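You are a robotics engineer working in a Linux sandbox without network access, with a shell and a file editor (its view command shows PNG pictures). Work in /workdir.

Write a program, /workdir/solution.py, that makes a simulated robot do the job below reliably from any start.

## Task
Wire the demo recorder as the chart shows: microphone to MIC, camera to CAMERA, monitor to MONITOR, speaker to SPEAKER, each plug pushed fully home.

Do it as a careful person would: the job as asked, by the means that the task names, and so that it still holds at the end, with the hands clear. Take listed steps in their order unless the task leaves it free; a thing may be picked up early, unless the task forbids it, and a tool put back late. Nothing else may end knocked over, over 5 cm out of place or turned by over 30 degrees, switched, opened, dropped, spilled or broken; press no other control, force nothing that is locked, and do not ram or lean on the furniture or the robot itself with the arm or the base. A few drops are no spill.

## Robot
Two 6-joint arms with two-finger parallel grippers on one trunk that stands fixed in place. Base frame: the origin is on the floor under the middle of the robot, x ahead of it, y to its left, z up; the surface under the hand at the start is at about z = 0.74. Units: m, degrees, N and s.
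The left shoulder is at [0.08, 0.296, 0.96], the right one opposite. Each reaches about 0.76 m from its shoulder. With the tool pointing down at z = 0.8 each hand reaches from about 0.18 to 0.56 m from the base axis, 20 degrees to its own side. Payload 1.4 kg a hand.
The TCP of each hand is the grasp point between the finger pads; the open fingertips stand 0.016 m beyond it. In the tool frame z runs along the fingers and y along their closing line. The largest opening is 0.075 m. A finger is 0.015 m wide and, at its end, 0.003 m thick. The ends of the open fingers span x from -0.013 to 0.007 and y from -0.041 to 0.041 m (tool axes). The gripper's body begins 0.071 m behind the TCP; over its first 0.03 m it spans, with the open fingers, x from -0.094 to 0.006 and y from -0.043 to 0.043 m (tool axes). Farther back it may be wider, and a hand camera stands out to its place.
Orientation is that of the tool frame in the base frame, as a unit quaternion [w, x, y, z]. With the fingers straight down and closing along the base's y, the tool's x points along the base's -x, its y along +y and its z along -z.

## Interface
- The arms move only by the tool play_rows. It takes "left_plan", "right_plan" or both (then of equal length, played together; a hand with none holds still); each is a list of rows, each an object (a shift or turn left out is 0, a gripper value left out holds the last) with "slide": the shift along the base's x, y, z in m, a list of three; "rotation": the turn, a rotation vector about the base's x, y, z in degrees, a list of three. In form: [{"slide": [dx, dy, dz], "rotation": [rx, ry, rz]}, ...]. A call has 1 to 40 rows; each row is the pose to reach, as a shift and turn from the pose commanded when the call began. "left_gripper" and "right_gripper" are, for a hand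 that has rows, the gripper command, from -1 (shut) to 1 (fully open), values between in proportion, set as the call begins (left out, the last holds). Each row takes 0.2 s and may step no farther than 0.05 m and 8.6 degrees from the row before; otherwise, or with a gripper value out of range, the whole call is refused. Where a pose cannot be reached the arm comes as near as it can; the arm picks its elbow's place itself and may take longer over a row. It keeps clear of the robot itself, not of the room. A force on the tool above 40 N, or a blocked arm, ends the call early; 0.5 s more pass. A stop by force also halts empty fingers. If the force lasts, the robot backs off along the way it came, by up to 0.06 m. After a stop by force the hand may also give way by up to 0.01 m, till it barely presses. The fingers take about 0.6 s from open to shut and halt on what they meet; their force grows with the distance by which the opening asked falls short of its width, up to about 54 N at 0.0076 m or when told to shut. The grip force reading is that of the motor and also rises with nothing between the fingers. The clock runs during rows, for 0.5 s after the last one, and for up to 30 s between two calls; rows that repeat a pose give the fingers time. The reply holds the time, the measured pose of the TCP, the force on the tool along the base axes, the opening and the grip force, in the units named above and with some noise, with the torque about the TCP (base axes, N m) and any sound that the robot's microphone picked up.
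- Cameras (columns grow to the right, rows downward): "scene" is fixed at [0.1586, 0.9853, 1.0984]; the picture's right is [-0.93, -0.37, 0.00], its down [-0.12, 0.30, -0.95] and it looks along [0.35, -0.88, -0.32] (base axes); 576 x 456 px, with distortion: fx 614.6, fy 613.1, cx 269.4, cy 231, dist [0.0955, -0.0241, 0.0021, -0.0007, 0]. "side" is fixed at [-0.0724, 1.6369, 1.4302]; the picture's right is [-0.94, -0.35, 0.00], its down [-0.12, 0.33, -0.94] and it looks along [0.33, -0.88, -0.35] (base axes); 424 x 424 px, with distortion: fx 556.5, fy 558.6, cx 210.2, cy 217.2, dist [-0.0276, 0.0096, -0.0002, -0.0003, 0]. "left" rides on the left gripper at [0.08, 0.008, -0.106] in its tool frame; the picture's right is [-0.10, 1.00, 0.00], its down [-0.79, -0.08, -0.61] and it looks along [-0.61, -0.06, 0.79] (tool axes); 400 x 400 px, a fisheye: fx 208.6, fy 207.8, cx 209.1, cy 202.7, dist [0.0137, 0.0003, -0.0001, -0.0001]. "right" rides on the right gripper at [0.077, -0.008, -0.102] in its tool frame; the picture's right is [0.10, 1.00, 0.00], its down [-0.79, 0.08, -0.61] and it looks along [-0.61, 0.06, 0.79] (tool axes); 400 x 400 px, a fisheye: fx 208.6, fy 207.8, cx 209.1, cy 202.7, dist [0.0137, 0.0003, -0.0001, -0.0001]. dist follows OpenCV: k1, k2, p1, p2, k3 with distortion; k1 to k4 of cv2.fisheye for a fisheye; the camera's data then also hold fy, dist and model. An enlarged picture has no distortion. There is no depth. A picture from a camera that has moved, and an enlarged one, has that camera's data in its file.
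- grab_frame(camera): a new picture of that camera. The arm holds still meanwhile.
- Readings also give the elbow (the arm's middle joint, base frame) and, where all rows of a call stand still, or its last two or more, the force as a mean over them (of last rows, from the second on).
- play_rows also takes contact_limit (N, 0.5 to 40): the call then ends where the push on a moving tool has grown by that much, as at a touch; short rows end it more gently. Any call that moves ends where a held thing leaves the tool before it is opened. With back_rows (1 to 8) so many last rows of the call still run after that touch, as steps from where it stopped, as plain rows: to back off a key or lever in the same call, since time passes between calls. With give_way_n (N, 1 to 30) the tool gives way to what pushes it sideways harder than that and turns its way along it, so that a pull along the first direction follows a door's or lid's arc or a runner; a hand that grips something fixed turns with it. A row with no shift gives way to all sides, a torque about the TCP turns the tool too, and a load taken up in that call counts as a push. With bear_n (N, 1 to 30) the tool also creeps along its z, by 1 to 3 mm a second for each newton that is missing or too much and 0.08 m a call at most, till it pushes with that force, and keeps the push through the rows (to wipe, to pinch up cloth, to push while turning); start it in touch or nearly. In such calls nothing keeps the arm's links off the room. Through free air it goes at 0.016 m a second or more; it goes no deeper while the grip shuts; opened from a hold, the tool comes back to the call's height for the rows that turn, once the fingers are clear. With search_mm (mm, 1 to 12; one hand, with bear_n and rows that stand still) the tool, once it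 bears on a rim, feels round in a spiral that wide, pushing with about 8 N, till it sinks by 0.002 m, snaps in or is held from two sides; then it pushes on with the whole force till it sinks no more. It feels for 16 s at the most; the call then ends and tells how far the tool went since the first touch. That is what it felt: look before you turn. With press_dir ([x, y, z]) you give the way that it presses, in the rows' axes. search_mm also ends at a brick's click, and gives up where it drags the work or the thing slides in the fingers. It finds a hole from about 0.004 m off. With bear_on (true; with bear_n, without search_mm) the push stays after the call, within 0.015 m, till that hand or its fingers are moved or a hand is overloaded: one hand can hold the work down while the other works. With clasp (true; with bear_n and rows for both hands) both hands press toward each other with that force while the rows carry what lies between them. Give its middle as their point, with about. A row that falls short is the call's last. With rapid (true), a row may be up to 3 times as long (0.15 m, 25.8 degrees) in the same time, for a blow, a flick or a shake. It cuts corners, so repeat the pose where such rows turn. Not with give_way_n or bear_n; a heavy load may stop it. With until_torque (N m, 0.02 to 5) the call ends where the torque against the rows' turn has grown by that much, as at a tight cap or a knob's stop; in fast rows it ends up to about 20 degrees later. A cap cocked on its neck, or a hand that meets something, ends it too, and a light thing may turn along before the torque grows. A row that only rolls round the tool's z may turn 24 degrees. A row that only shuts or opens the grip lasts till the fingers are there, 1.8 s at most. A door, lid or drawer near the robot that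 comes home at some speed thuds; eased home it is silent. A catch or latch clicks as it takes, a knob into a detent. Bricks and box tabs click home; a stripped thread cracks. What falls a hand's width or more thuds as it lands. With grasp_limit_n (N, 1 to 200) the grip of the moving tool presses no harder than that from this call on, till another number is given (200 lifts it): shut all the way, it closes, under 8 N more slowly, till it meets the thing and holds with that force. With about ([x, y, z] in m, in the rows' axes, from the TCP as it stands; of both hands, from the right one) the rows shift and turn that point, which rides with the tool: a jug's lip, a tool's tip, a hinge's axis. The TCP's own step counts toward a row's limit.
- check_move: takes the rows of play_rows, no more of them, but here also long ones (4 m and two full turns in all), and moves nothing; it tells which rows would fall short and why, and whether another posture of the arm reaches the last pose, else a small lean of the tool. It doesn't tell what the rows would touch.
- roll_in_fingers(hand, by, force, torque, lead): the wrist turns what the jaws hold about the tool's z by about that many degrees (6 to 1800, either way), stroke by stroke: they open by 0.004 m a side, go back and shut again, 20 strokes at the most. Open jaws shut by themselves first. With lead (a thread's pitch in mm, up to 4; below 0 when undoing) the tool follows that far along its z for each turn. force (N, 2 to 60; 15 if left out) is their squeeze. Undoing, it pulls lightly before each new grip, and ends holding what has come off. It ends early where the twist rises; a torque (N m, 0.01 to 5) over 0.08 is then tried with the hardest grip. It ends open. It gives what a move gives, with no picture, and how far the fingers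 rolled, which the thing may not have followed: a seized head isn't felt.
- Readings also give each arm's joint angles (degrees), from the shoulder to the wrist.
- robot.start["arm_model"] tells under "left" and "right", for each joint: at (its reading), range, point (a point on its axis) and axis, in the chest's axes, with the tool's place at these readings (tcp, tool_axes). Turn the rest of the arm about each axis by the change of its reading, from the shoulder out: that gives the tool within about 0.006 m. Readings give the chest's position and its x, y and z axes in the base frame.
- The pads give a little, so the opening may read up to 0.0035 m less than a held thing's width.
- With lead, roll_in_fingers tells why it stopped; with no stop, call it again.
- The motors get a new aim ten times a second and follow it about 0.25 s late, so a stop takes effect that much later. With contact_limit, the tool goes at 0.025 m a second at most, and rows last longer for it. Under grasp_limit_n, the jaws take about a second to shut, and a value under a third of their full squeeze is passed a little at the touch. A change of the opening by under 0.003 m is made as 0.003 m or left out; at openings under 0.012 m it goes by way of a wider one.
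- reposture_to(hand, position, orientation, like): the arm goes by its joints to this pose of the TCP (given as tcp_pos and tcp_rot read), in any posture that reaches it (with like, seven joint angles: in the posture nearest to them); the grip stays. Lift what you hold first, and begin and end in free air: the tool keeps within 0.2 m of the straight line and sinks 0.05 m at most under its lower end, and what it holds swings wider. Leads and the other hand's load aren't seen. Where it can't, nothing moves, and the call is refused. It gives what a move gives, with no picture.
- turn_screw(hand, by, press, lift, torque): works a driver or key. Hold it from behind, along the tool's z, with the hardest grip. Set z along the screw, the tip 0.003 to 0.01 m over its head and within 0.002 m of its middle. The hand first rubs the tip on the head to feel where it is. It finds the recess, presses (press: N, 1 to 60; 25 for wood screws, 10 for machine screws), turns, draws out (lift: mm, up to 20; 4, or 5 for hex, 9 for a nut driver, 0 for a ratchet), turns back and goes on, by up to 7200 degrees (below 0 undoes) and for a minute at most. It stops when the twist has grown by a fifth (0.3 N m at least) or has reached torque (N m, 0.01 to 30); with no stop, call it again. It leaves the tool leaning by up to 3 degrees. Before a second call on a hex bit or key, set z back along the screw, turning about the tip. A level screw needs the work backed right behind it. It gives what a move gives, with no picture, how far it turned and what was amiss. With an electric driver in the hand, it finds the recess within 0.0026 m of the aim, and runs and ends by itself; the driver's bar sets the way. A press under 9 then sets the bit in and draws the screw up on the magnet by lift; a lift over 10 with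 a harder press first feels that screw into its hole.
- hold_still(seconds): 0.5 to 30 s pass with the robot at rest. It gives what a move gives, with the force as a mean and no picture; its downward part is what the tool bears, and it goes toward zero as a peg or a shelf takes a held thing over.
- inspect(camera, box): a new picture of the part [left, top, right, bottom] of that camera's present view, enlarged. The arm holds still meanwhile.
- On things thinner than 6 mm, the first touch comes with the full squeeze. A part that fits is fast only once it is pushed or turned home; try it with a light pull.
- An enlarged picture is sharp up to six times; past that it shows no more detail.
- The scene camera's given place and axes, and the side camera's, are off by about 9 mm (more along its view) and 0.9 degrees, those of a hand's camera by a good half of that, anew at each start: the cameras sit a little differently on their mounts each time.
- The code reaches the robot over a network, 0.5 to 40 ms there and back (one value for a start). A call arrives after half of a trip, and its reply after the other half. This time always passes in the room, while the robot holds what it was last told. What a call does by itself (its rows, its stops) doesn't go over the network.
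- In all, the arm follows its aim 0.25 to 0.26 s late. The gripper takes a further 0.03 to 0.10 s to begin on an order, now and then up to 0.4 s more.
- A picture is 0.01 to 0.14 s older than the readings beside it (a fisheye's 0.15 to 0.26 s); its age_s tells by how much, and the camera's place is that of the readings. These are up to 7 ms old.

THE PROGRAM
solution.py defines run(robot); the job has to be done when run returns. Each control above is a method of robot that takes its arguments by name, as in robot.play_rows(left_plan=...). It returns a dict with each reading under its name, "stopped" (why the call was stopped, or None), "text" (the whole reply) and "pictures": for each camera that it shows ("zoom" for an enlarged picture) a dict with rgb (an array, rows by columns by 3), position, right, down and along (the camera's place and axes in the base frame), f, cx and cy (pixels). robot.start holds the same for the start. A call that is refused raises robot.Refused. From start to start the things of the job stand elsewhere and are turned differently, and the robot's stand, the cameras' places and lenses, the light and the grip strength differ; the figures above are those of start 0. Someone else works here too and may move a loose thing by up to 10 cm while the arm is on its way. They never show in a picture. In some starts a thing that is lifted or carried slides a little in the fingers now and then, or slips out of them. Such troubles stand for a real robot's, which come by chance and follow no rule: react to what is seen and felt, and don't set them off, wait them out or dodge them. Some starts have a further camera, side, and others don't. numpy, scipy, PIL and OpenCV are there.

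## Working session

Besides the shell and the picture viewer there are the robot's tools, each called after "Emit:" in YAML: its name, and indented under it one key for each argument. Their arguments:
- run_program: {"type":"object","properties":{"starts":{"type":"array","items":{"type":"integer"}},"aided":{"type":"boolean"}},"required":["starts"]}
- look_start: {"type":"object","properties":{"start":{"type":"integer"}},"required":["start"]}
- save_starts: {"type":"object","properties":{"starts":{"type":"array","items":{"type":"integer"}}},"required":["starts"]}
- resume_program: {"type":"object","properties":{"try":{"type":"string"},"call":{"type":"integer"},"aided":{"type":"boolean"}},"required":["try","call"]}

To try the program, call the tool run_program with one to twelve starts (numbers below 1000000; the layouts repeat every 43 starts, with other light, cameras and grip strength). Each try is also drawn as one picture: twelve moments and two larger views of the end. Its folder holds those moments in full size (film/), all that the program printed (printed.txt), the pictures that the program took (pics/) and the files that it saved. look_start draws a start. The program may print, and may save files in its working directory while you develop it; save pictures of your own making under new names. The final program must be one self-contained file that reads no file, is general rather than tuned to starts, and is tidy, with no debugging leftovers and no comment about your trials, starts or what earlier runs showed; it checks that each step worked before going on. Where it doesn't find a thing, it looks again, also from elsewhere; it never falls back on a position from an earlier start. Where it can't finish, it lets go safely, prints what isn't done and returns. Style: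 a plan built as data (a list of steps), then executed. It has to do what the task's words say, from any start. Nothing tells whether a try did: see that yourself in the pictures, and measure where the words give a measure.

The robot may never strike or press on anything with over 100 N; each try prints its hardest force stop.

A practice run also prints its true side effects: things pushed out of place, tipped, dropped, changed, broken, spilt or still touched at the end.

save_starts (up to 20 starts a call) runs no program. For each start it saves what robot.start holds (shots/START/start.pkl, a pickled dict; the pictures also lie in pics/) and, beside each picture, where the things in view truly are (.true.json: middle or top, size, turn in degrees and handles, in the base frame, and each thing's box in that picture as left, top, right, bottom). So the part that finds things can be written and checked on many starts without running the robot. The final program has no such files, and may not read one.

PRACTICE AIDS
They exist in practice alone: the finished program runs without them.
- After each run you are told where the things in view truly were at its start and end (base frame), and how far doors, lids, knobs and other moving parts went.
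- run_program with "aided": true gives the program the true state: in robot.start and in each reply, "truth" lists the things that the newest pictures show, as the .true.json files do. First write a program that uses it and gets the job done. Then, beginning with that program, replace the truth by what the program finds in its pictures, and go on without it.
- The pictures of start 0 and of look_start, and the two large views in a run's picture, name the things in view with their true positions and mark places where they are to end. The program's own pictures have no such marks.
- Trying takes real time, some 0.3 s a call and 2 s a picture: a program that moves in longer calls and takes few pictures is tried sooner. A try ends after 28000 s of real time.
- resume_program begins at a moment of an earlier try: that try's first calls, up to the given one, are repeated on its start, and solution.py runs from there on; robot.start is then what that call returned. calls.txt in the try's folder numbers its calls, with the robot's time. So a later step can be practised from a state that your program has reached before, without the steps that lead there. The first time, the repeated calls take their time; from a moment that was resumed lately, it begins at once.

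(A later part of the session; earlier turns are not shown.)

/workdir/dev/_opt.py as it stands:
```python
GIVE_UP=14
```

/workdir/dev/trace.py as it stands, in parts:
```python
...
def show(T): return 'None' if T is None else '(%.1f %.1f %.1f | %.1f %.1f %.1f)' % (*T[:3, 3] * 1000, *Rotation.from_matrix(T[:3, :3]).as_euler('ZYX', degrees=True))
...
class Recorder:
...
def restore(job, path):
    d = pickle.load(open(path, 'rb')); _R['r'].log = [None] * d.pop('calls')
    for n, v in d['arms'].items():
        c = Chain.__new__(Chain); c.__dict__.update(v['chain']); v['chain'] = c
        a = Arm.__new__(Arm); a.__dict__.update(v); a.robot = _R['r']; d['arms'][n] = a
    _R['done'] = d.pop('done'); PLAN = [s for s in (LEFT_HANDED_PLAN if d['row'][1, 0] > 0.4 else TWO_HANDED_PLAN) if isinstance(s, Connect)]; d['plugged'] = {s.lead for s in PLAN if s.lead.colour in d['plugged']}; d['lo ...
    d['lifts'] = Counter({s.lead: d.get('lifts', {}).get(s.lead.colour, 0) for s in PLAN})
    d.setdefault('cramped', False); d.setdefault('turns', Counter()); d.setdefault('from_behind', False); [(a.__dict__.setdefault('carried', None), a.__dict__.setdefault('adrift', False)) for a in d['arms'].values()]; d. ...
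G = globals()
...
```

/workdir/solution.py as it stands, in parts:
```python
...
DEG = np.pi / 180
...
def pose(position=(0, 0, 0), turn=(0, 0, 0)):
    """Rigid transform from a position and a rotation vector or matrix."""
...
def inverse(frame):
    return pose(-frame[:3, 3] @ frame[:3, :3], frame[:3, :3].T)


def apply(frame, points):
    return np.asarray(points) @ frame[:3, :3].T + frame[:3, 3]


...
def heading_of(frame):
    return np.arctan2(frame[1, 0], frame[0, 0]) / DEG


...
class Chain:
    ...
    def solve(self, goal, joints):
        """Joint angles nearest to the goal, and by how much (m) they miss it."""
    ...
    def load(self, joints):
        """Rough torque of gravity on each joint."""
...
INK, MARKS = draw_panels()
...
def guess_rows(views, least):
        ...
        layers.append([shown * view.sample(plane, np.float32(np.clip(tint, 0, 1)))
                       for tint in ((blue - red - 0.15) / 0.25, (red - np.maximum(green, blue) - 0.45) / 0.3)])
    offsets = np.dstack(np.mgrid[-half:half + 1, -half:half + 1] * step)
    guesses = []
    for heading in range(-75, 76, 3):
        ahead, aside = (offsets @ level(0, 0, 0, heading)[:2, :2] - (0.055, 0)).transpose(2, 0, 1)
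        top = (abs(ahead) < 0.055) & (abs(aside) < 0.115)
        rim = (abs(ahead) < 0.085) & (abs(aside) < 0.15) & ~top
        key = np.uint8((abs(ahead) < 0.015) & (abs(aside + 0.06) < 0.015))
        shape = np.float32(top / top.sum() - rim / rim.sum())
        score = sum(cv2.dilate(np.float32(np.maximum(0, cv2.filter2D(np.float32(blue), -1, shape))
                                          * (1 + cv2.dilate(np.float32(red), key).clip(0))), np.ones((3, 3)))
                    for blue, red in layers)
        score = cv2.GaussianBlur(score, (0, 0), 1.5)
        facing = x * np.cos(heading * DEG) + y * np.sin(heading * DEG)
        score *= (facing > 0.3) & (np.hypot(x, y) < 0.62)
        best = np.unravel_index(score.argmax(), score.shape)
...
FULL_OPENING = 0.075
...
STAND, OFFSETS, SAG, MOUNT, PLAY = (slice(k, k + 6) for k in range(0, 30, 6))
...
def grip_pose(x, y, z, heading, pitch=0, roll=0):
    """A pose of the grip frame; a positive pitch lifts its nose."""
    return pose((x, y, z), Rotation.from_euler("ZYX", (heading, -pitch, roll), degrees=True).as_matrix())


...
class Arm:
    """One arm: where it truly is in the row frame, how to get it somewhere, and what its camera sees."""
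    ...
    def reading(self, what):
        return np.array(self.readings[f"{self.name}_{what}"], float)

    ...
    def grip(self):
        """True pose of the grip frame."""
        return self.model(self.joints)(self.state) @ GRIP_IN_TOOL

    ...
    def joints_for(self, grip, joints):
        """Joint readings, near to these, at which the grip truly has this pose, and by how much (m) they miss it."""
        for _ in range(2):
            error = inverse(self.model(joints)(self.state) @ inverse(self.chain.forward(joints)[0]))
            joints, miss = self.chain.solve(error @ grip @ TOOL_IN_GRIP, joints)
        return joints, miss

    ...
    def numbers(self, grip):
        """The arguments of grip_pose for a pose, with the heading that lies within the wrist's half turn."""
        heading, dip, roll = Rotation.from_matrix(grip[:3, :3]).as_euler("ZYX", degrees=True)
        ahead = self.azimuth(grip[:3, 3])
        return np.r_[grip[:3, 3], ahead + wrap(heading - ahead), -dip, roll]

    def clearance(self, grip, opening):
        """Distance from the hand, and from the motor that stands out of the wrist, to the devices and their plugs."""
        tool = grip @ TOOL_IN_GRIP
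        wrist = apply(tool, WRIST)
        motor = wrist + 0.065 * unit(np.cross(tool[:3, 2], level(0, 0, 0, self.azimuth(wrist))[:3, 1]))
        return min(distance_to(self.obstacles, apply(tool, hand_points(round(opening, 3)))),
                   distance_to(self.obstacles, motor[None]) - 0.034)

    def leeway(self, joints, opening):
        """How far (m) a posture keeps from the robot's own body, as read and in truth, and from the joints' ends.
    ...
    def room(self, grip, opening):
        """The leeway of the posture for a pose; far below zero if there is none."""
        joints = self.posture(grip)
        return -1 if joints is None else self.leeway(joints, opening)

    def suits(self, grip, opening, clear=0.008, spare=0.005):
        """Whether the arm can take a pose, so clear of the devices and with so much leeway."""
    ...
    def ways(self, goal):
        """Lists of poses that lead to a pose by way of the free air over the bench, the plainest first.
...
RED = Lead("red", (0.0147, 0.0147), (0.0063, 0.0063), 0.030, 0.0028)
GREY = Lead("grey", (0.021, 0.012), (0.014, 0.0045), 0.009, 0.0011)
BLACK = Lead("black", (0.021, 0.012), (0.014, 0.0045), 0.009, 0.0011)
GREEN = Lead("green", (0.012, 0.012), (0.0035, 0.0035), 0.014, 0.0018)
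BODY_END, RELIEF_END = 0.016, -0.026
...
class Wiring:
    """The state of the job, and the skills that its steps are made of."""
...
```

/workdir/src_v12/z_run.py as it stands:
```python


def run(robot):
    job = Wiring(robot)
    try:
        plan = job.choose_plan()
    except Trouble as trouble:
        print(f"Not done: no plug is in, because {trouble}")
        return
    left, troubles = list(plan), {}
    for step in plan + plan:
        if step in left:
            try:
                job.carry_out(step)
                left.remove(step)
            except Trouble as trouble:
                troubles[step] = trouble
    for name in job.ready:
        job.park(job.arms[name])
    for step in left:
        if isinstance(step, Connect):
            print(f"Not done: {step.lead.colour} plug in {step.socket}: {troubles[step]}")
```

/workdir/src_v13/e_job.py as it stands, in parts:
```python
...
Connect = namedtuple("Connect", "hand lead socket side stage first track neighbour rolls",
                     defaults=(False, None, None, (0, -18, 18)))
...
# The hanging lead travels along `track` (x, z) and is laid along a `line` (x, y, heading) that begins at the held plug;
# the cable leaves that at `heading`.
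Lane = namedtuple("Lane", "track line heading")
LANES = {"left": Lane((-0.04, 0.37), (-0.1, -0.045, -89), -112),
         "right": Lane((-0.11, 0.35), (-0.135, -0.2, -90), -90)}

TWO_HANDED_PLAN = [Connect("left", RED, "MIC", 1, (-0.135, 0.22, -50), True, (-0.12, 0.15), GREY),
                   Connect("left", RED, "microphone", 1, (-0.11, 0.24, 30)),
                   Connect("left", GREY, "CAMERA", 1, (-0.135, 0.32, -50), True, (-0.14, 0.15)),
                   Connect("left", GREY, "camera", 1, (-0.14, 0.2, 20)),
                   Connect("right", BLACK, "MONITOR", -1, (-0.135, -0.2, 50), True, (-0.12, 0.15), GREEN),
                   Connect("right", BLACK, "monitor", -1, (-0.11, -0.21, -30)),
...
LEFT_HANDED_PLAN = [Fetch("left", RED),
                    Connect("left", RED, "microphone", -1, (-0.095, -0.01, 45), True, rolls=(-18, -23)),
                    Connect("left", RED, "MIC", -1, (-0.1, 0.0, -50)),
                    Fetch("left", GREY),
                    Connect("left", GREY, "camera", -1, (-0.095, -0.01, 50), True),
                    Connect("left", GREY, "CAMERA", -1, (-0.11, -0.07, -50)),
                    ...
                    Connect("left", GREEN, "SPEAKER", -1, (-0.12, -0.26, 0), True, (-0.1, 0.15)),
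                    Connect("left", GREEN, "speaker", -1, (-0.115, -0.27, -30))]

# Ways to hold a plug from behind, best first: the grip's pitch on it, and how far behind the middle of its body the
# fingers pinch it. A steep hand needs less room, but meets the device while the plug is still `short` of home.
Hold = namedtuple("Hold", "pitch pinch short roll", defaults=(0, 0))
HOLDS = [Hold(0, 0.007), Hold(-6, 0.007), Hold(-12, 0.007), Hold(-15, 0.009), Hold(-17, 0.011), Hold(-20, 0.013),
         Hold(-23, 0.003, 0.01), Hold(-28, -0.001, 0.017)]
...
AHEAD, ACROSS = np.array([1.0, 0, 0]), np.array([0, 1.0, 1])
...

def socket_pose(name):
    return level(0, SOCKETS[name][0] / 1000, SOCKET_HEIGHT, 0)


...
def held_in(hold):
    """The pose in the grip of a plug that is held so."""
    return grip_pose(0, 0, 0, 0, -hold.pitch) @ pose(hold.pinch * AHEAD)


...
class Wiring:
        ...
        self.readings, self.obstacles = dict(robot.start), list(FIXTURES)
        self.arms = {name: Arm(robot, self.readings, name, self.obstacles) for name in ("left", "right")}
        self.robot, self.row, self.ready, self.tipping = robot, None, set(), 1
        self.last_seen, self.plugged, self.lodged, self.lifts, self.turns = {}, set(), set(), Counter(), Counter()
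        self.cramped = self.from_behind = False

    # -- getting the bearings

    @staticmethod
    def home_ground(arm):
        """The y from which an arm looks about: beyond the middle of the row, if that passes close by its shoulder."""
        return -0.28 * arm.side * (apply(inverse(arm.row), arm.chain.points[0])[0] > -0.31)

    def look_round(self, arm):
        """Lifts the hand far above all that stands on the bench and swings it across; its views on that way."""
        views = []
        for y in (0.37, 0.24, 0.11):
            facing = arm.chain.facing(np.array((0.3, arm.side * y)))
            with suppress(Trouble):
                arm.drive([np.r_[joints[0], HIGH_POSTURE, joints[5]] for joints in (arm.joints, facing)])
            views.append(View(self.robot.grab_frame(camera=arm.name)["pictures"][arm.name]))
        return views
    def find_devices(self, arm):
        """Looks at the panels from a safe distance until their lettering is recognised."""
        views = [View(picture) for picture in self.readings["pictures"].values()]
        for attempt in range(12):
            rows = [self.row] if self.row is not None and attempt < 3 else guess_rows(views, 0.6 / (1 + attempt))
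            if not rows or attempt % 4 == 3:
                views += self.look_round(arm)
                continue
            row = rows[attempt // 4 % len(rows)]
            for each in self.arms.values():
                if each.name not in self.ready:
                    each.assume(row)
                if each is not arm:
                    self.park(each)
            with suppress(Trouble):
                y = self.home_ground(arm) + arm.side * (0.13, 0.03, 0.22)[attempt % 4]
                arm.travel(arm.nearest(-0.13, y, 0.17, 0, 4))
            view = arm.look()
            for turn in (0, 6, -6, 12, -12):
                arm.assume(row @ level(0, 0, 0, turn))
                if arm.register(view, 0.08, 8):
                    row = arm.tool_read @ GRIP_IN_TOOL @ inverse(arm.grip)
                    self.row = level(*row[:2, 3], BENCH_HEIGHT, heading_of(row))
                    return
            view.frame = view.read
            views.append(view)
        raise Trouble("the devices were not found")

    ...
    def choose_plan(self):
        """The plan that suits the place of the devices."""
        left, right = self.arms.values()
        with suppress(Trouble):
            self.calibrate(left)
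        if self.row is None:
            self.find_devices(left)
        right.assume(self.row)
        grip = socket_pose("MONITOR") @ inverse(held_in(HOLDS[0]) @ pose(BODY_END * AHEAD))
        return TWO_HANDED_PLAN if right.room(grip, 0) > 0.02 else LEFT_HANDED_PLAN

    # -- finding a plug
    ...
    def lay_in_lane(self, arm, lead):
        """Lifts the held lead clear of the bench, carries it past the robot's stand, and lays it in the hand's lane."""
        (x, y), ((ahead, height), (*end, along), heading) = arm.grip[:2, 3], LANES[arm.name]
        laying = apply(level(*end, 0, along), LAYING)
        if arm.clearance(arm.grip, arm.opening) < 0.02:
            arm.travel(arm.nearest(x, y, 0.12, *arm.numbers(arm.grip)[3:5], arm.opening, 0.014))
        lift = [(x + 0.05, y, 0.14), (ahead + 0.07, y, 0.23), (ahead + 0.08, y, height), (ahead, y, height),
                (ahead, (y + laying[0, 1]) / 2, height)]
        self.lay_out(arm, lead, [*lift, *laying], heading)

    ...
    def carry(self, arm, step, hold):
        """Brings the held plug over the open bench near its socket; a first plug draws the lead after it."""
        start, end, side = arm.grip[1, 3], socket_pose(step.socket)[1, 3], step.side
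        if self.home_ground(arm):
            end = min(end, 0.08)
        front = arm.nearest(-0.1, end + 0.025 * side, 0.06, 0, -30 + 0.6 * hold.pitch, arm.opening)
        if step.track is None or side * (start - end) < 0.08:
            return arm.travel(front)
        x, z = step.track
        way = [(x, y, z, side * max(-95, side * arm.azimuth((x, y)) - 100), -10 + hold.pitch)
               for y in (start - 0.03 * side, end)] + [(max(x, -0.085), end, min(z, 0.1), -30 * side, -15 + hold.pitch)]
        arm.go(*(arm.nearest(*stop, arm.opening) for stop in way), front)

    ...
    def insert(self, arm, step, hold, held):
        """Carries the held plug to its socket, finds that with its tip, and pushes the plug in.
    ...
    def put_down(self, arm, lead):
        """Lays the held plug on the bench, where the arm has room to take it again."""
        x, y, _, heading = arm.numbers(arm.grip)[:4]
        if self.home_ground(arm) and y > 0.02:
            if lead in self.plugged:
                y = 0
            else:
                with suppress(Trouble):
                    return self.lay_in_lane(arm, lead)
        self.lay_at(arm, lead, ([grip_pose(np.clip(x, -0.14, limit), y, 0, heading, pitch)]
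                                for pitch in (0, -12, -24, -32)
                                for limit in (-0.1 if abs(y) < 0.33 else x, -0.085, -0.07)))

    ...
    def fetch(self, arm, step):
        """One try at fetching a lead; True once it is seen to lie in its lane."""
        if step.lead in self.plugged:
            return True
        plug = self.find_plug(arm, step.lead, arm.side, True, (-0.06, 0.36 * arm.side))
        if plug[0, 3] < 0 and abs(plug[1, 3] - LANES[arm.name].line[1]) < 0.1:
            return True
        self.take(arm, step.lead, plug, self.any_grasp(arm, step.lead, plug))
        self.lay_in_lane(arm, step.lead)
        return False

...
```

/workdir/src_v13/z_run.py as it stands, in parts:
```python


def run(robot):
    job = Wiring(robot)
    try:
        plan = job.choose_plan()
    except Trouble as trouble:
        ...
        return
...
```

```bash
cd /workdir && python3 - <<'EOF'
import pickle,glob,sys,numpy as np
sys.path.insert(0,'dev')
hs=[]
for f in sorted(glob.glob('runs/0[345]*_start*/trace.txt')):
    for l in open(f):
        if 'calibrated left' in l:
            hs.append(float(l.split('|')[1].split()[0]))
hs=np.array(hs); print(len(hs),'normal',hs[hs<25].min(),hs[hs<25].max(),'turned',hs[hs>25].min(),hs[hs>25].max())
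gs=[]
for f in sorted(glob.glob('runs/0[345]*_start*/trace.txt')):
    for l in open(f):
        if '  rows [' in l and '|' in l:
            gs.append(float(l.split('|')[1].split()[0])); break
gs=np.array(gs); print(np.unique(gs,return_counts=True))
EOF
cat > /tmp/e.py <<'EOF'
def sub(path, old, new):
    s = open(path).read()
    assert s.count(old) == 1, (path, old, s.count(old))
    open(path, 'w').write(s.replace(old, new))
J='src/e_job.py'
sub(J, '''# the cable leaves that at `heading`.
Lane = namedtuple("Lane", "track line heading")
LANES = {"left": Lane((-0.04, 0.37), (-0.1, -0.045, -89), -112),
         "right": Lane((-0.11, 0.35), (-0.135, -0.2, -90), -90)}
''', '''# the cable leaves that at `heading`. These are the left arm's lanes for when it works alone, and for when it helps.
Lane = namedtuple("Lane", "track line heading")
OWN_LANE, HELPER_LANE = Lane((-0.04, 0.37), (-0.1, -0.045, -89), -112), Lane((-0.11, 0.35), (-0.135, 0.2, 90), 90)
''')
sub(J, '''                    Connect("left", GREEN, "speaker", -1, (-0.115, -0.27, -30))]
''', '''                    Connect("left", GREEN, "speaker", -1, (-0.115, -0.27, -30))]
OPPOSITES = [("left", "right"), (RED, GREEN), (GREY, BLACK), ("microphone", "speaker"), ("camera", "monitor"),
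             ("MIC", "SPEAKER"), ("CAMERA", "MONITOR")]
''')
sub(J, '''def socket_pose(name):
''', '''def mirrored(step):
    """A step of the left-handed plan as it is for a bench that is turned as far to the right."""
    opposite = dict(OPPOSITES + [pair[::-1] for pair in OPPOSITES])
    step = step._replace(hand=opposite[step.hand], lead=opposite[step.lead])
    if isinstance(step, Fetch):
        return step
    x, y, heading = step.stage
    return step._replace(socket=opposite[step.socket], side=-step.side, stage=(x, -y, -heading),
                         rolls=tuple(-roll for roll in step.rolls))


def works_alone(arm):
    """Whether the bench is turned so far to this arm's side that the other one reaches no socket."""
    return arm.side * heading_of(arm.row) > 25


def home_ground(arm):
    """The y from which an arm looks about: beyond the middle of the row, if that passes close by its shoulder."""
    return -0.28 * arm.side * works_alone(arm)


def lane_of(arm):
    track, (x, y, along), heading = OWN_LANE if works_alone(arm) else HELPER_LANE
    return Lane(track, (x, arm.side * y, arm.side * along), arm.side * heading)


def socket_pose(name):
''')
sub(J, '''    @staticmethod
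    def home_ground(arm):
        """The y from which an arm looks about: beyond the middle of the row, if that passes close by its shoulder."""
        return -0.28 * arm.side * (apply(inverse(arm.row), arm.chain.points[0])[0] > -0.31)

''', '')
sub(J, '''        grip = socket_pose("MONITOR") @ inverse(held_in(HOLDS[0]) @ pose(BODY_END * AHEAD))
        return TWO_HANDED_PLAN if right.room(grip, 0) > 0.02 else LEFT_HANDED_PLAN
''', '''        if works_alone(right):
            return [mirrored(step) for step in LEFT_HANDED_PLAN]
        return LEFT_HANDED_PLAN if works_alone(left) else TWO_HANDED_PLAN
''')
sub(J, '''        if self.home_ground(arm):
            end = min(end, 0.08)
''', '''        if works_alone(arm):
            end = arm.side * min(arm.side * end, 0.08)
''')
sub(J, "if self.home_ground(arm) and y > 0.02:", "if works_alone(arm) and arm.side * y > 0.02:")
sub(J, "= arm.grip[:2, 3], LANES[arm.name]", "= arm.grip[:2, 3], lane_of(arm)")
sub(J, "LANES[arm.name].line[1]", "lane_of(arm).line[1]")
s=open(J).read(); print(s.count('self.home_ground')); open(J,'w').write(s.replace('self.home_ground','home_ground'))
EOF
python3 /tmp/e.py
cat > dev/mirror.py <<'EOF'


# ======================= development: the world in a mirror (not part of the final program)
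_M = np.diag([1., -1, 1]); _SW = {'left': 'right', 'right': 'left'}
def _p(v): return (np.asarray(v, float) * (1, -1, 1)).tolist()
def _a(v): return (np.asarray(v, float) * (-1, 1, -1)).tolist()
def _R3(m): return (_M @ np.asarray(m, float) @ _M).tolist()
def _pic(p):
    q = dict(p); q['rgb'] = np.ascontiguousarray(np.asarray(p['rgb'])[:, ::-1]); q['cx'] = q['rgb'].shape[1] - p['cx']
    q.update(position=_p(p['position']), right=_a(p['right']), down=_p(p['down']), along=_p(p['along'])); return q
def _reply(r):
    o = {}
    for k, v in r.items():
        hand, _, what = k.partition('_')
        if hand in _SW:
            k = _SW[hand] + '_' + what
            if what in ('tcp_pos', 'force', 'elbow'): v = _p(v)
            elif what == 'moment': v = _a(v)
            elif what == 'tcp_rot': v = [v[0], *_a(v[1:])]
        elif k == 'pictures': v = {_SW.get(n, n): _pic(p) for n, p in v.items()}
        elif k == 'chest position': v = _p(v)
        elif k == 'chest axes': v = _R3(v)
        elif k == 'arm_model':
            v = {_SW[n]: dict(m, point=_p(m['point']), axis=_a(m['axis']), tcp=_p(m['tcp']), tool_axes=_R3(m['tool_axes'])) for n, m in v.items() if n in _SW}
        o[k] = v
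    return o
class Mirror:
    def __init__(self, robot): self._r, self.start, self.Refused = robot, _reply(robot.start), robot.Refused
    def __getattr__(self, name):
        f = getattr(self._r, name)
        def call(**k):
            o = {}
            for a, v in k.items():
                hand, _, what = a.partition('_')
                if hand in _SW:
                    a = _SW[hand] + '_' + what
                    if what == 'plan': v = [dict(slide=_p(r['slide']), rotation=_a(r['rotation'])) for r in v]
                elif a == 'camera': v = _SW.get(v, v)
                elif a == 'box': v = [400 - v[2], v[1], 400 - v[0], v[3]]
                o[a] = v
            return _reply(f(**o))
        return call
INK = np.ascontiguousarray(INK[:, ::-1]); MARKS = MARKS * (-1, 1, 1, 1)
SOCKETS = {k: (-y, w, h) for k, (y, w, h) in SOCKETS.items()}
FIXTURES = [(xs, (-ys[1], -ys[0]), zs) for xs, ys, zs in FIXTURES]
OPPOSITES = [('left', 'right')] + [(x, x) for x in (RED, GREEN, GREY, BLACK, *SOCKETS)]
_run3 = run
def run(robot): _run3(Mirror(robot))
EOF
tools/build.sh src/z_run.py dev/_opt.py dev/trace.py dev/mirror.py && sed -i 's/abs(aside + 0.06) < 0.015/abs(aside - 0.06) < 0.015/' solution.py && grep -n "aside - 0.06" solution.py; awk 'length>120{print FILENAME": "FNR}' src/*.py
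cd dev && cat > t_mir.py <<'EOF'
import pickle,numpy as np,os
os.chdir('/tmp'); G={}; exec(open('/workdir/solution.py').read(),G)
class R: Refused=Exception
for s in (10,15,39):
    r=R(); r.start=pickle.load(open(f'/workdir/shots/{s}/start.pkl','rb')); m=G['Mirror'](r); G['_R']['r']=G['Recorder'](m)
    j=G['Wiring'](m)
    for a in j.arms.values(): print(a.name,(a.joints/G['DEG']).round(1),a.reading('joint angles'),a.camera[:3,3].round(4),np.linalg.det(a.camera[:3,:3]).round(2),a.chain.solve(a.tool_read,a.joints)[1])
    print([G['show'](x) for x in G['guess_rows']([G['View'](p) for p in j.readings['pictures'].values()],0.6)])
EOF
python3 t_mir.py
```

```text
98 normal -4.9 3.9 turned 43.5 46.4
(array([-3.,  0.,  3.,  6.,  9., 27., 42., 45., 48., 51., 75.]), array([12, 31, 17,  7,  1,  1,  2, 18, 10,  1,  1]))
2
355:        key = np.uint8((abs(ahead) < 0.015) & (abs(aside - 0.06) < 0.015))
left [50.8 30.5 64.9 84.5 89.5 50. ] [50.8 30.4  0.  64.9 84.4 89.6 50. ] [ 0.1  0.  -0.1] 1.0 8.07562268119418e-07
right [-78.6   2.   94.8  83.5  90.  -78. ] [-78.6   2.    0.   94.8  83.5  90.1 -77.9] [ 0.1 -0.  -0.1] 1.0 4.31490390965008e-07
['(350.0 -320.0 740.0 | -48.0 0.0 0.0)', '(345.0 -335.0 740.0 | -36.0 0.0 0.0)', '(355.0 -305.0 740.0 | -60.0 0.0 0.0)', '(365.0 -290.0 740.0 | -72.0 0.0 0.0)']
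left [-0.2 26.6 93.5 59.4 90.5 -0.6] [-0.2 26.5  0.  93.6 59.3 90.5 -0.6] [ 0.1  0.  -0.1] 1.0 7.338091713545227e-07
right [-59.3   1.1 103.8  75.4  90.5 -58.7] [-59.3   1.1   0.  103.8  75.4  90.5 -58.7] [ 0.1 -0.  -0.1] 1.0 2.1044908681858829e-07
[]
left [-8.8  8.  96.5 76.6 90.5 -8.2] [-8.8  8.   0.  96.5 76.6 90.4 -8.2] [ 0.1  0.  -0.1] 1.0 3.9785814491278783e-07
right [-13.8  -2.8 106.8  75.8  90.3 -14.9] [-13.9  -2.7   0.  106.8  75.9  90.3 -14.8] [ 0.1 -0.  -0.1] 1.0 4.5846195370604546e-07
['(380.0 -310.0 740.0 | -45.0 0.0 0.0)', '(385.0 -305.0 740.0 | -57.0 0.0 0.0)', '(375.0 -325.0 740.0 | -33.0 0.0 0.0)', '(390.0 -295.0 740.0 | -69.0 0.0 0.0)']
```

Emit:
run_program:
  starts: [354,359,383]

```text
start 354: the program ran to its end; ended at 1112 s after 6946 calls; force stops 0; side effects: none; picture: runs/052_start354/film.png
truly, at the start (base frame, m): red microphone lead middle [0.179, 0.596, 0.744]; red microphone plug middle [0.102, 0.471, 0.747], turned 138.0 degrees; grey video lead middle [0.153, 0.69, 0.743]; grey video plug middle [0.115, 0.559, 0.746], turned 153.0 degrees; grey video plug middle [0.236, 0.797, 0.746], turned -27.0 degrees; black video lead middle [0.734, 0.09, 0.743]; black video plug middle [0.628, 0.004, 0.746], turned 140.0 degrees; black video plug middle [0.8, 0.208, 0.746], turned -40.0 degrees; green speaker lead middle [0.703, 0.133, 0.743]; green speaker plug middle [0.603, 0.037, 0.746], turned 145.0 degrees; green speaker plug middle [0.76, 0.259, 0.746], turned -35.0 degrees
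truly, at the end (base frame, m): red microphone lead middle [0.179, 0.596, 0.744]; red microphone plug middle [0.102, 0.471, 0.747], turned 138.0 degrees; grey video lead middle [0.153, 0.69, 0.743]; grey video plug middle [0.115, 0.559, 0.746], turned 153.0 degrees; grey video plug middle [0.236, 0.797, 0.746], turned -27.0 degrees; black video lead middle [0.477, 0.043, 0.745]; black video plug middle [0.378, 0.139, 0.746], turned 58.0 degrees; black video plug middle [0.598, -0.024, 0.746], turned -133.0 degrees; green speaker lead middle [0.703, 0.133, 0.743]; green speaker plug middle [0.603, 0.037, 0.746], turned 145.0 degrees; green speaker plug middle [0.76, 0.259, 0.746], turned -35.0 degrees; wiring chart middle [0.545, 0.56, 0.873], turned -42.0 degrees
Not done: red plug in microphone: the right arm could not get its bearings
Not done: red plug in MIC: the lead's other plug is not in
Not done: grey plug in camera: the right arm could not get its bearings
Not done: grey plug in CAMERA: the lead's other plug is not in
Not done: black plug in MONITOR: the right arm could not get its bearings
Not done: black plug in monitor: the lead's other plug is not in
Not done: green plug in SPEAKER: the right arm could not get its bearings
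Not done: green plug in speaker: the lead's other plug is not in

start 359: the program ran to its end; ended at 1034 s after 833 calls; force stops 4, the hardest at 40 N; side effects: none; picture: runs/052_start359/film.png
truly, at the start (base frame, m): red microphone lead middle [0.147, 0.609, 0.744]; red microphone plug middle [0.068, 0.486, 0.747], turned 137.0 degrees; red microphone plug middle [0.263, 0.698, 0.747], turned -43.0 degrees; grey video lead middle [0.064, 0.653, 0.743]; grey video plug middle [0.001, 0.533, 0.746], turned 142.0 degrees; grey video plug middle [0.167, 0.742, 0.746], turned -38.0 degrees; black video lead middle [0.69, 0.042, 0.744]; black video plug middle [0.593, -0.054, 0.746], turned 145.0 degrees; black video plug middle [0.745, 0.166, 0.746], turned -34.0 degrees; green speaker lead middle [0.739, 0.164, 0.743]; green speaker plug middle [0.661, 0.05, 0.746], turned 156.0 degrees; green speaker plug middle [0.771, 0.299, 0.746], turned -24.0 degrees
truly, at the end (base frame, m): red microphone lead middle [0.208, 0.434, 0.78]; red microphone plug middle [0.179, 0.519, 0.78], turned -46.0 degrees; red microphone plug middle [0.3, 0.398, 0.78], turned -45.0 degrees; grey video lead middle [0.234, 0.349, 0.761]; grey video plug middle [0.234, 0.449, 0.78], turned -46.0 degrees; grey video plug middle [0.333, 0.351, 0.78], turned -45.0 degrees; black video lead middle [0.369, 0.214, 0.765]; black video plug middle [0.372, 0.311, 0.78], turned -44.0 degrees; black video plug middle [0.47, 0.214, 0.781], turned -45.0 degrees; green speaker lead middle [0.427, 0.166, 0.768]; green speaker plug middle [0.414, 0.274, 0.78], turned -45.0 degrees; green speaker plug middle [0.538, 0.149, 0.78], turned -45.0 degrees; wiring chart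 middle [0.604, 0.567, 0.873], turned -33.0 degrees

start 383: the program ran to its end; ended at 989 s after 786 calls; force stops 0; side effects: none; picture: runs/052_start383/film.png
truly, at the start (base frame, m): red microphone lead middle [0.244, 0.53, 0.767]; red microphone plug middle [0.125, 0.451, 0.747], turned 127.0 degrees; red microphone plug middle [0.355, 0.625, 0.747], turned -53.0 degrees; grey video lead middle [0.04, 0.695, 0.743]; grey video plug middle [-0.007, 0.568, 0.746], turned 149.0 degrees; grey video plug middle [0.131, 0.796, 0.746], turned -31.0 degrees; black video lead middle [0.681, 0.03, 0.743]; black video plug middle [0.577, -0.058, 0.746], turned 141.0 degrees; black video plug middle [0.745, 0.15, 0.746], turned -39.0 degrees; green speaker lead middle [0.651, 0.115, 0.743]; green speaker plug middle [0.523, 0.061, 0.746], turned 124.0 degrees; green speaker plug middle [0.75, 0.211, 0.746], turned -56.0 degrees
truly, at the end (base frame, m): red microphone lead middle [0.187, 0.409, 0.763]; red microphone plug middle [0.18, 0.519, 0.78], turned 139.0 degrees; red microphone plug middle [0.301, 0.398, 0.78], turned 135.0 degrees; grey video lead middle [0.231, 0.351, 0.763]; grey video plug middle [0.235, 0.449, 0.78], turned -46.0 degrees; grey video plug middle [0.332, 0.351, 0.781], turned -45.0 degrees; black video lead middle [0.368, 0.213, 0.766]; black video plug middle [0.372, 0.311, 0.78], turned -44.0 degrees; black video plug middle [0.47, 0.214, 0.78], turned -45.0 degrees; green speaker lead middle [0.427, 0.166, 0.769]; green speaker plug middle [0.414, 0.273, 0.78], turned -44.0 degrees; green speaker plug middle [0.538, 0.149, 0.781], turned -45.0 degrees
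```

```bash
cd /workdir; head -70 runs/052_start354/trace.txt | cut -c1-220; grep -c . runs/052_start354/trace.txt; awk '{print $4}' runs/052_start354/calls.txt | sort | uniq -c
```

```text
   0   rows ['(345.0 -300.0 740.0 | -54.0 0.0 0.0)', '(335.0 -310.0 740.0 | -42.0 0.0 0.0)', '(360.0 -295.0 740.0 | -66.0 0.0 0.0)', '(340.0 -335.0 740.0 | -30.0 0.0 0.0)']
   3   reg#0 find_devices True [-10.   19.   15.3  -0.4  -3.7  -8. ]
   5   reg#1 calibrate True [-14.3  -2.7  -0.2   0.1  -0.7  -0. ]
   7   reg#2 calibrate True [-2.   0.8 -4.9  0.4  0.  -0.3]
   9   reg#3 calibrate True [1.3 0.5 0.  0.1 0.1 0. ]
  11   reg#4 calibrate True [ 9.9 -0.9 -2.5  0.1 -0.2  0. ]
  14   LAG calibrate/travel/drive [ 0.2  1.2 -2.3  1.2  0.1 -0.1] [-3.7  8.8 -0.6]
  15   reg#5 calibrate True [-4.6  3.2  0.8 -0.5 -0.3 -0.1]
  17   reg#6 calibrate True [-0.  -0.8  1.2  0.1 -0.1  0. ]
  19   tips True [-0.3  4.3  3.9  0.3  0.3  0.2]
  21   reg#7 calibrate True [ 0.4  1.4  0.4 -0.  -0.1  0.2]
  21 calibrated left row (362.0 -318.8 740.0 | -46.0 0.0 0.0)
  21 plan of 11
  21 == step fetch_red
  37 !! carry_out/calibrate/find_devices/park/travel no way leads there
  75 !! carry_out/calibrate/find_devices/travel no way leads there
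  76   reg#8 find_devices False [0. 0. 0. 0. 0. 0.]
  76   reg#9 find_devices False [0. 0. 0. 0. 0. 0.]
  76   reg#10 find_devices False [0. 0. 0. 0. 0. 0.]
  76   reg#11 find_devices False [0. 0. 0. 0. 0. 0.]
  76   reg#12 find_devices False [0. 0. 0. 0. 0. 0.]
  92 !! carry_out/calibrate/find_devices/park/travel no way leads there
 126 !! carry_out/calibrate/find_devices/travel no way leads there
 127   reg#13 find_devices False [0. 0. 0. 0. 0. 0.]
 127   reg#14 find_devices False [0. 0. 0. 0. 0. 0.]
 127   reg#15 find_devices False [0. 0. 0. 0. 0. 0.]
 127   reg#16 find_devices False [0. 0. 0. 0. 0. 0.]
 127   reg#17 find_devices False [0. 0. 0. 0. 0. 0.]
 143 !! carry_out/calibrate/find_devices/park/travel no way leads there
 183 !! carry_out/calibrate/find_devices/travel no way leads there
 184   reg#18 find_devices False [0. 0. 0. 0. 0. 0.]
 184   reg#19 find_devices False [0. 0. 0. 0. 0. 0.]
 184   reg#20 find_devices False [0. 0. 0. 0. 0. 0.]
 184   reg#21 find_devices False [0. 0. 0. 0. 0. 0.]
 184   reg#22 find_devices False [0. 0. 0. 0. 0. 0.]
 184   rows ['(345.0 -300.0 740.0 | -54.0 0.0 0.0)', '(335.0 -310.0 740.0 | -42.0 0.0 0.0)', '(360.0 -295.0 740.0 | -66.0 0.0 0.0)', '(340.0 -335.0 740.0 | -30.0 0.0 0.0)']
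 190   rows ['(380.0 -340.0 740.0 | -45.0 0.0 0.0)', '(385.0 -330.0 740.0 | -57.0 0.0 0.0)', '(380.0 -345.0 740.0 | -33.0 0.0 0.0)', '(390.0 -310.0 740.0 | -69.0 0.0 0.0)']
 206 !! carry_out/calibrate/find_devices/park/travel no way leads there
 300 !! carry_out/calibrate/find_devices/travel no way leads there
 301   reg#23 find_devices False [0. 0. 0. 0. 0. 0.]
 301   reg#24 find_devices False [0. 0. 0. 0. 0. 0.]
 301   reg#25 find_devices False [0. 0. 0. 0. 0. 0.]
 301   reg#26 find_devices False [0. 0. 0. 0. 0. 0.]
 301   reg#27 find_devices False [0. 0. 0. 0. 0. 0.]
 301   rows ['(385.0 -335.0 740.0 | -42.0 0.0 0.0)', '(385.0 -330.0 740.0 | -54.0 0.0 0.0)', '(380.0 -350.0 740.0 | -30.0 0.0 0.0)', '(385.0 -310.0 740.0 | -66.0 0.0 0.0)']
 317 !! carry_out/calibrate/find_devices/park/travel no way leads there
 318    [play_rows] left hand out of reach, approached as far as the arm can: row 5 (row 5: the arm would meet the other arm; short by 0.007 m and 2.0 degrees)
 318 !! carry_out/calibrate/find_devices/travel/drive the right arm fell short
 319   reg#28 find_devices False [0. 0. 0. 0. 0. 0.]
 319   reg#29 find_devices False [0. 0. 0. 0. 0. 0.]
 319   reg#30 find_devices False [0. 0. 0. 0. 0. 0.]
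 319   reg#31 find_devices False [0. 0. 0. 0. 0. 0.]
 319   reg#32 find_devices False [0. 0. 0. 0. 0. 0.]
 319   rows ['(385.0 -330.0 740.0 | -42.0 0.0 0.0)', '(385.0 -320.0 740.0 | -54.0 0.0 0.0)', '(385.0 -345.0 740.0 | -30.0 0.0 0.0)', '(390.0 -300.0 740.0 | -66.0 0.0 0.0)']
 679 !! carry_out/calibrate/find_devices/park/travel no way leads there
 680    [play_rows] left hand out of reach, approached as far as the arm can: row 2 (row 2: the arm would meet the other arm; short by 0.006 m and 3.0 degrees)
 680 !! carry_out/calibrate/find_devices/travel/drive the right arm fell short
 681   reg#33 find_devices False [0. 0. 0. 0. 0. 0.]
 681   reg#34 find_devices False [0. 0. 0. 0. 0. 0.]
 681   reg#35 find_devices False [0. 0. 0. 0. 0. 0.]
 681   reg#36 find_devices False [0. 0. 0. 0. 0. 0.]
 681   reg#37 find_devices False [0. 0. 0. 0. 0. 0.]
 681   rows ['(385.0 -330.0 740.0 | -42.0 0.0 0.0)', '(385.0 -315.0 740.0 | -54.0 0.0 0.0)', '(385.0 -345.0 740.0 | -30.0 0.0 0.0)', '(390.0 -295.0 740.0 | -66.0 0.0 0.0)']
 687   rows ['(385.0 -335.0 740.0 | -42.0 0.0 0.0)', '(390.0 -320.0 740.0 | -54.0 0.0 0.0)', '(385.0 -345.0 740.0 | -30.0 0.0 0.0)', '(395.0 -300.0 740.0 | -66.0 0.0 0.0)']
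 703 !! carry_out/calibrate/find_devices/park/travel no way leads there
 710    [play_rows] left hand out of reach, approached as far as the arm can: row 7 (row 7: the arm would meet the other arm; short by 0.025 m and 2.0 degrees)
 710 !! carry_out/calibrate/find_devices/travel/drive the right arm fell short
 711   reg#38 find_devices False [0. 0. 0. 0. 0. 0.]
 711   reg#39 find_devices False [0. 0. 0. 0. 0. 0.]
 711   reg#40 find_devices False [0. 0. 0. 0. 0. 0.]
394
   6748 check_move
     59 grab_frame
      5 inspect
    134 play_rows
```

View /workdir/runs/052_start354/film.png

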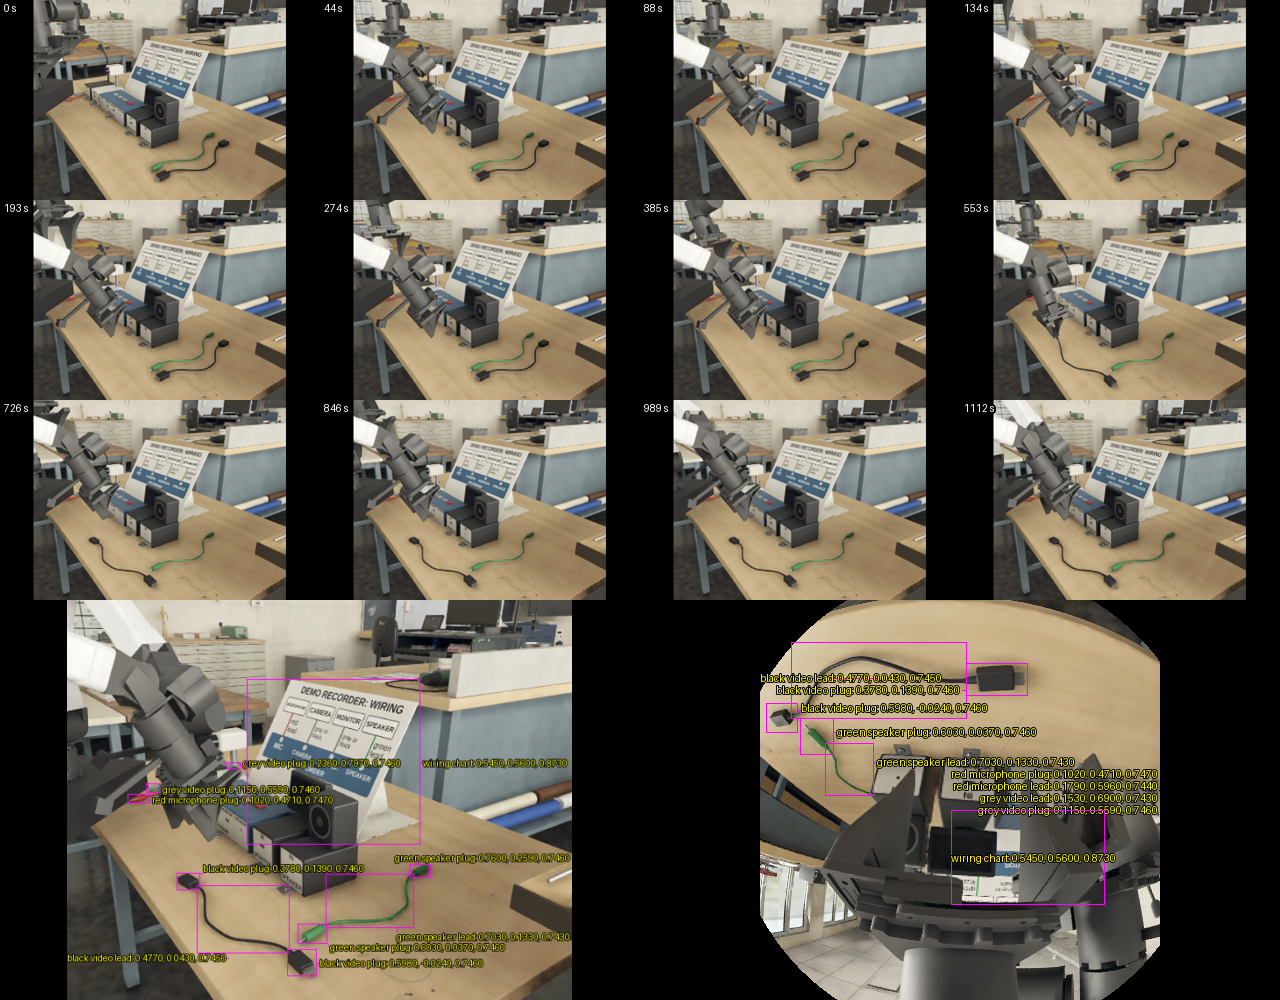

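```bash
cd /workdir && python3 - <<'EOF'
import pickle,numpy as np
np.set_printoptions(suppress=True,precision=3,linewidth=200)
L=pickle.load(open('runs/052_start354/log.pkl','rb'))
for i in range(17,40):
    n,k,r=L[i]
    key=[a for a in k if a.endswith('plan')]
    if n=='check_move': print(i+1,n,key,len(k[key[0]]),np.array(k[key[0]][-1]['slide']),np.array(k[key[0]][-1]['rotation']),r['text'][:230].replace('\n',' | '))
    elif n=='play_rows': print(i+1,n,key,r['left_tcp_pos'],r['left_joint angles'],r['right_tcp_pos'])
EOF
```

```text
20 play_rows ['left_plan'] [0.4207, -0.1481, 0.7979] [51.9, 61.9, 0.0, 54.3, 35.3, 93.5, 4.4] [0.071, -0.5719, 0.9753]
22 check_move ['left_plan'] 9 [-0.233  0.313  0.099] [ 7.725 11.626 36.938] every row is in reach
23 check_move ['left_plan'] 9 [-0.253  0.339  0.106] [ 8.247 13.081 40.014] every row is in reach
24 check_move ['left_plan'] 9 [-0.251  0.344  0.113] [ 8.522 14.533 43.074] every row is in reach
25 check_move ['left_plan'] 9 [-0.26   0.358  0.12 ] [ 8.553 16.151 48.351] every row is in reach
26 check_move ['left_plan'] 9 [-0.233  0.313  0.099] [ 7.725 11.626 36.938] every row is in reach
27 check_move ['left_plan'] 9 [-0.253  0.339  0.106] [ 8.247 13.081 40.014] every row is in reach
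28 check_move ['left_plan'] 9 [-0.251  0.344  0.113] [ 8.522 14.533 43.074] every row is in reach
29 check_move ['left_plan'] 9 [-0.26   0.358  0.12 ] [ 8.553 16.151 48.351] every row is in reach
30 check_move ['left_plan'] 9 [ 0.005 -0.001  0.135] [-3.237 -1.065  0.117] every row is in reach
31 check_move ['left_plan'] 9 [-0.252  0.339  0.129] [ 8.262 13.092 40.015] every row is in reach
32 check_move ['left_plan'] 9 [-0.251  0.343  0.129] [ 8.532 14.54  43.074] every row is in reach
33 check_move ['left_plan'] 9 [-0.26   0.358  0.13 ] [ 8.557 16.155 48.351] every row is in reach
34 check_move ['left_plan'] 9 [-0.017  0.024  0.184] [-1.484 -0.972  3.046] every row is in reach
35 check_move ['left_plan'] 9 [-0.251  0.338  0.179] [ 8.266 13.102 40.015] every row is in reach
36 check_move ['left_plan'] 9 [-0.25   0.343  0.179] [ 8.536 14.55  43.074] every row is in reach
37 check_move ['left_plan'] 9 [-0.258  0.357  0.181] [11.92  24.006 45.829] every row is in reach
38 check_move ['right_plan'] 25 [ 0.306  0.458 -0.055] [-15.282 -34.583 -44.089] left hand would fall short: row 12, 13, 14, 15, 16, 17, 18, 19, 20, 21, 22, 23, 24, 25 (row 12: the arm would meet the other arm; short by 0.008 m and 0.0 degrees; no clear posture reaches the last pose from here)
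39 check_move ['right_plan'] 26 [ 0.304  0.456 -0.062] [-15.636 -34.397 -43.961] left hand would fall short: row 13, 14, 15, 16, 17, 18, 19, 20, 21, 22, 23, 24, 25, 26 (row 13: the arm would meet the other arm; short by 0.032 m and 0.0 degrees; no clear posture reaches the last pose from here)
40 check_move ['right_plan'] 9 [ 0.123  0.165 -0.028] [ -2.239 -14.455 -16.784] every row is in reach
```

```bash
cd /workdir/dev && cp ../solution.py /tmp/mirror_sol.py && cat > t_park.py <<'EOF'
import pickle,numpy as np,os,sys
os.chdir('/tmp'); exec(open('/workdir/solution.py').read(),globals())
class R: Refused=Exception; start=None
_R['r']=Recorder(R()); Arm.confirms=lambda a,p:True
j=Wiring.__new__(Wiring); restore(j,'/workdir/runs/052_start354/snap_cal_left.pkl')
arm=j.arms['left']; print(show(arm.grip),show(arm.row),(arm.joints/DEG).round(1),arm.state[STAND],(arm.state[OFFSETS]/DEG))
for x,y,z in ((0.28, 0.45, 0.95), (0.06, 0.57, 0.95), (0.2, 0.42, 0.97)):
    g=inverse(arm.row)@grip_pose(x,arm.side*y,z,20*arm.side,-32)
    print('goal',show(g),arm.suits(g,FULL_OPENING,0.03),'room %.3f'%arm.room(g,FULL_OPENING),'clear %.3f'%arm.clearance(g,FULL_OPENING))
    if not arm.suits(g,FULL_OPENING,0.03): continue
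    for n,goals in enumerate(arm.ways(g)):
        stops=[arm.numbers(arm.grip)]; q=arm.joints; o=[]
        for goal in map(arm.numbers,goals):
            length=max(np.linalg.norm((goal-stops[-1])[:3]),0.27*DEG*np.linalg.norm((goal-stops[-1])[3:]))
            stops+=list(np.linspace(stops[-1],goal,int(length/0.024)+2)[1:])
        for st in stops[1:]:
            gg=grip_pose(*st); q,miss=arm.joints_for(gg,q); c,l=arm.clearance(gg,arm.opening),arm.leeway(q,arm.opening)
            if miss>0.0005 or c<0.012 or l<-0.003: o.append('%s miss %.1f clear %.0f lee %.0f %s'%(show(gg),miss*1e3,c*1e3,l*1e3,(q/DEG).round()))
        if n%9 in (0,1) or n>35: print(n,len(o),o[:1])
EOF
OMP_NUM_THREADS=1 python3 t_park.py
```

```text
(-89.5 168.2 51.0 | -0.3 0.2 0.1) (345.0 -300.0 740.0 | -54.0 0.0 0.0) [51.9 62.  54.2 35.4 93.6  4.4] [ 0.1  0.1 -0.  -0.  -0.  -0.1] [ 0.  -1.5  0.4 -3.  -0.9  0.8]
goal (-645.0 388.3 210.0 | 74.0 32.0 -0.0) False room -0.005 clear 0.615
goal (-871.4 280.8 210.0 | 74.0 32.0 -0.0) True room 0.046 clear 0.811
0 11 ['(-549.4 234.4 154.4 | 43.4 18.9 0.0) miss 0.0 clear 478 lee -6 [ 41. -33. 142.  65.  99.  38.]']
1 17 ['(-107.5 193.2 99.7 | 16.2 9.0 0.1) miss 0.3 clear 93 lee -11 [50. 75. 14. 72. 98. 18.]']
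9 11 ['(-549.4 234.4 168.8 | 43.4 18.9 0.0) miss 0.0 clear 483 lee -6 [ 41. -33. 139.  68.  99.  37.]']
10 17 ['(-107.5 193.2 119.1 | 16.2 9.0 0.1) miss 5.6 clear 103 lee -21 [50. 76.  8. 77. 98. 18.]']
18 10 ['(-563.4 236.4 190.3 | 44.7 19.5 0.0) miss 0.0 clear 504 lee -12 [ 39. -36. 135.  75.  98.  37.]']
19 21 ['(-94.0 174.5 160.0 | 3.8 2.4 0.1) miss 1.3 clear 124 lee -6 [51. 68. 17. 69. 95.  8.]']
27 12 ['(-89.5 168.2 187.3 | -0.3 0.2 0.1) miss 5.9 clear 142 lee -21 [52. 70.  8. 74. 94.  4.]']
28 24 ['(-89.5 168.2 187.3 | -0.3 0.2 0.1) miss 5.9 clear 142 lee -21 [52. 70.  8. 74. 94.  4.]']
goal (-667.7 305.9 230.0 | 74.0 32.0 -0.0) False room -1.000 clear 0.626
```

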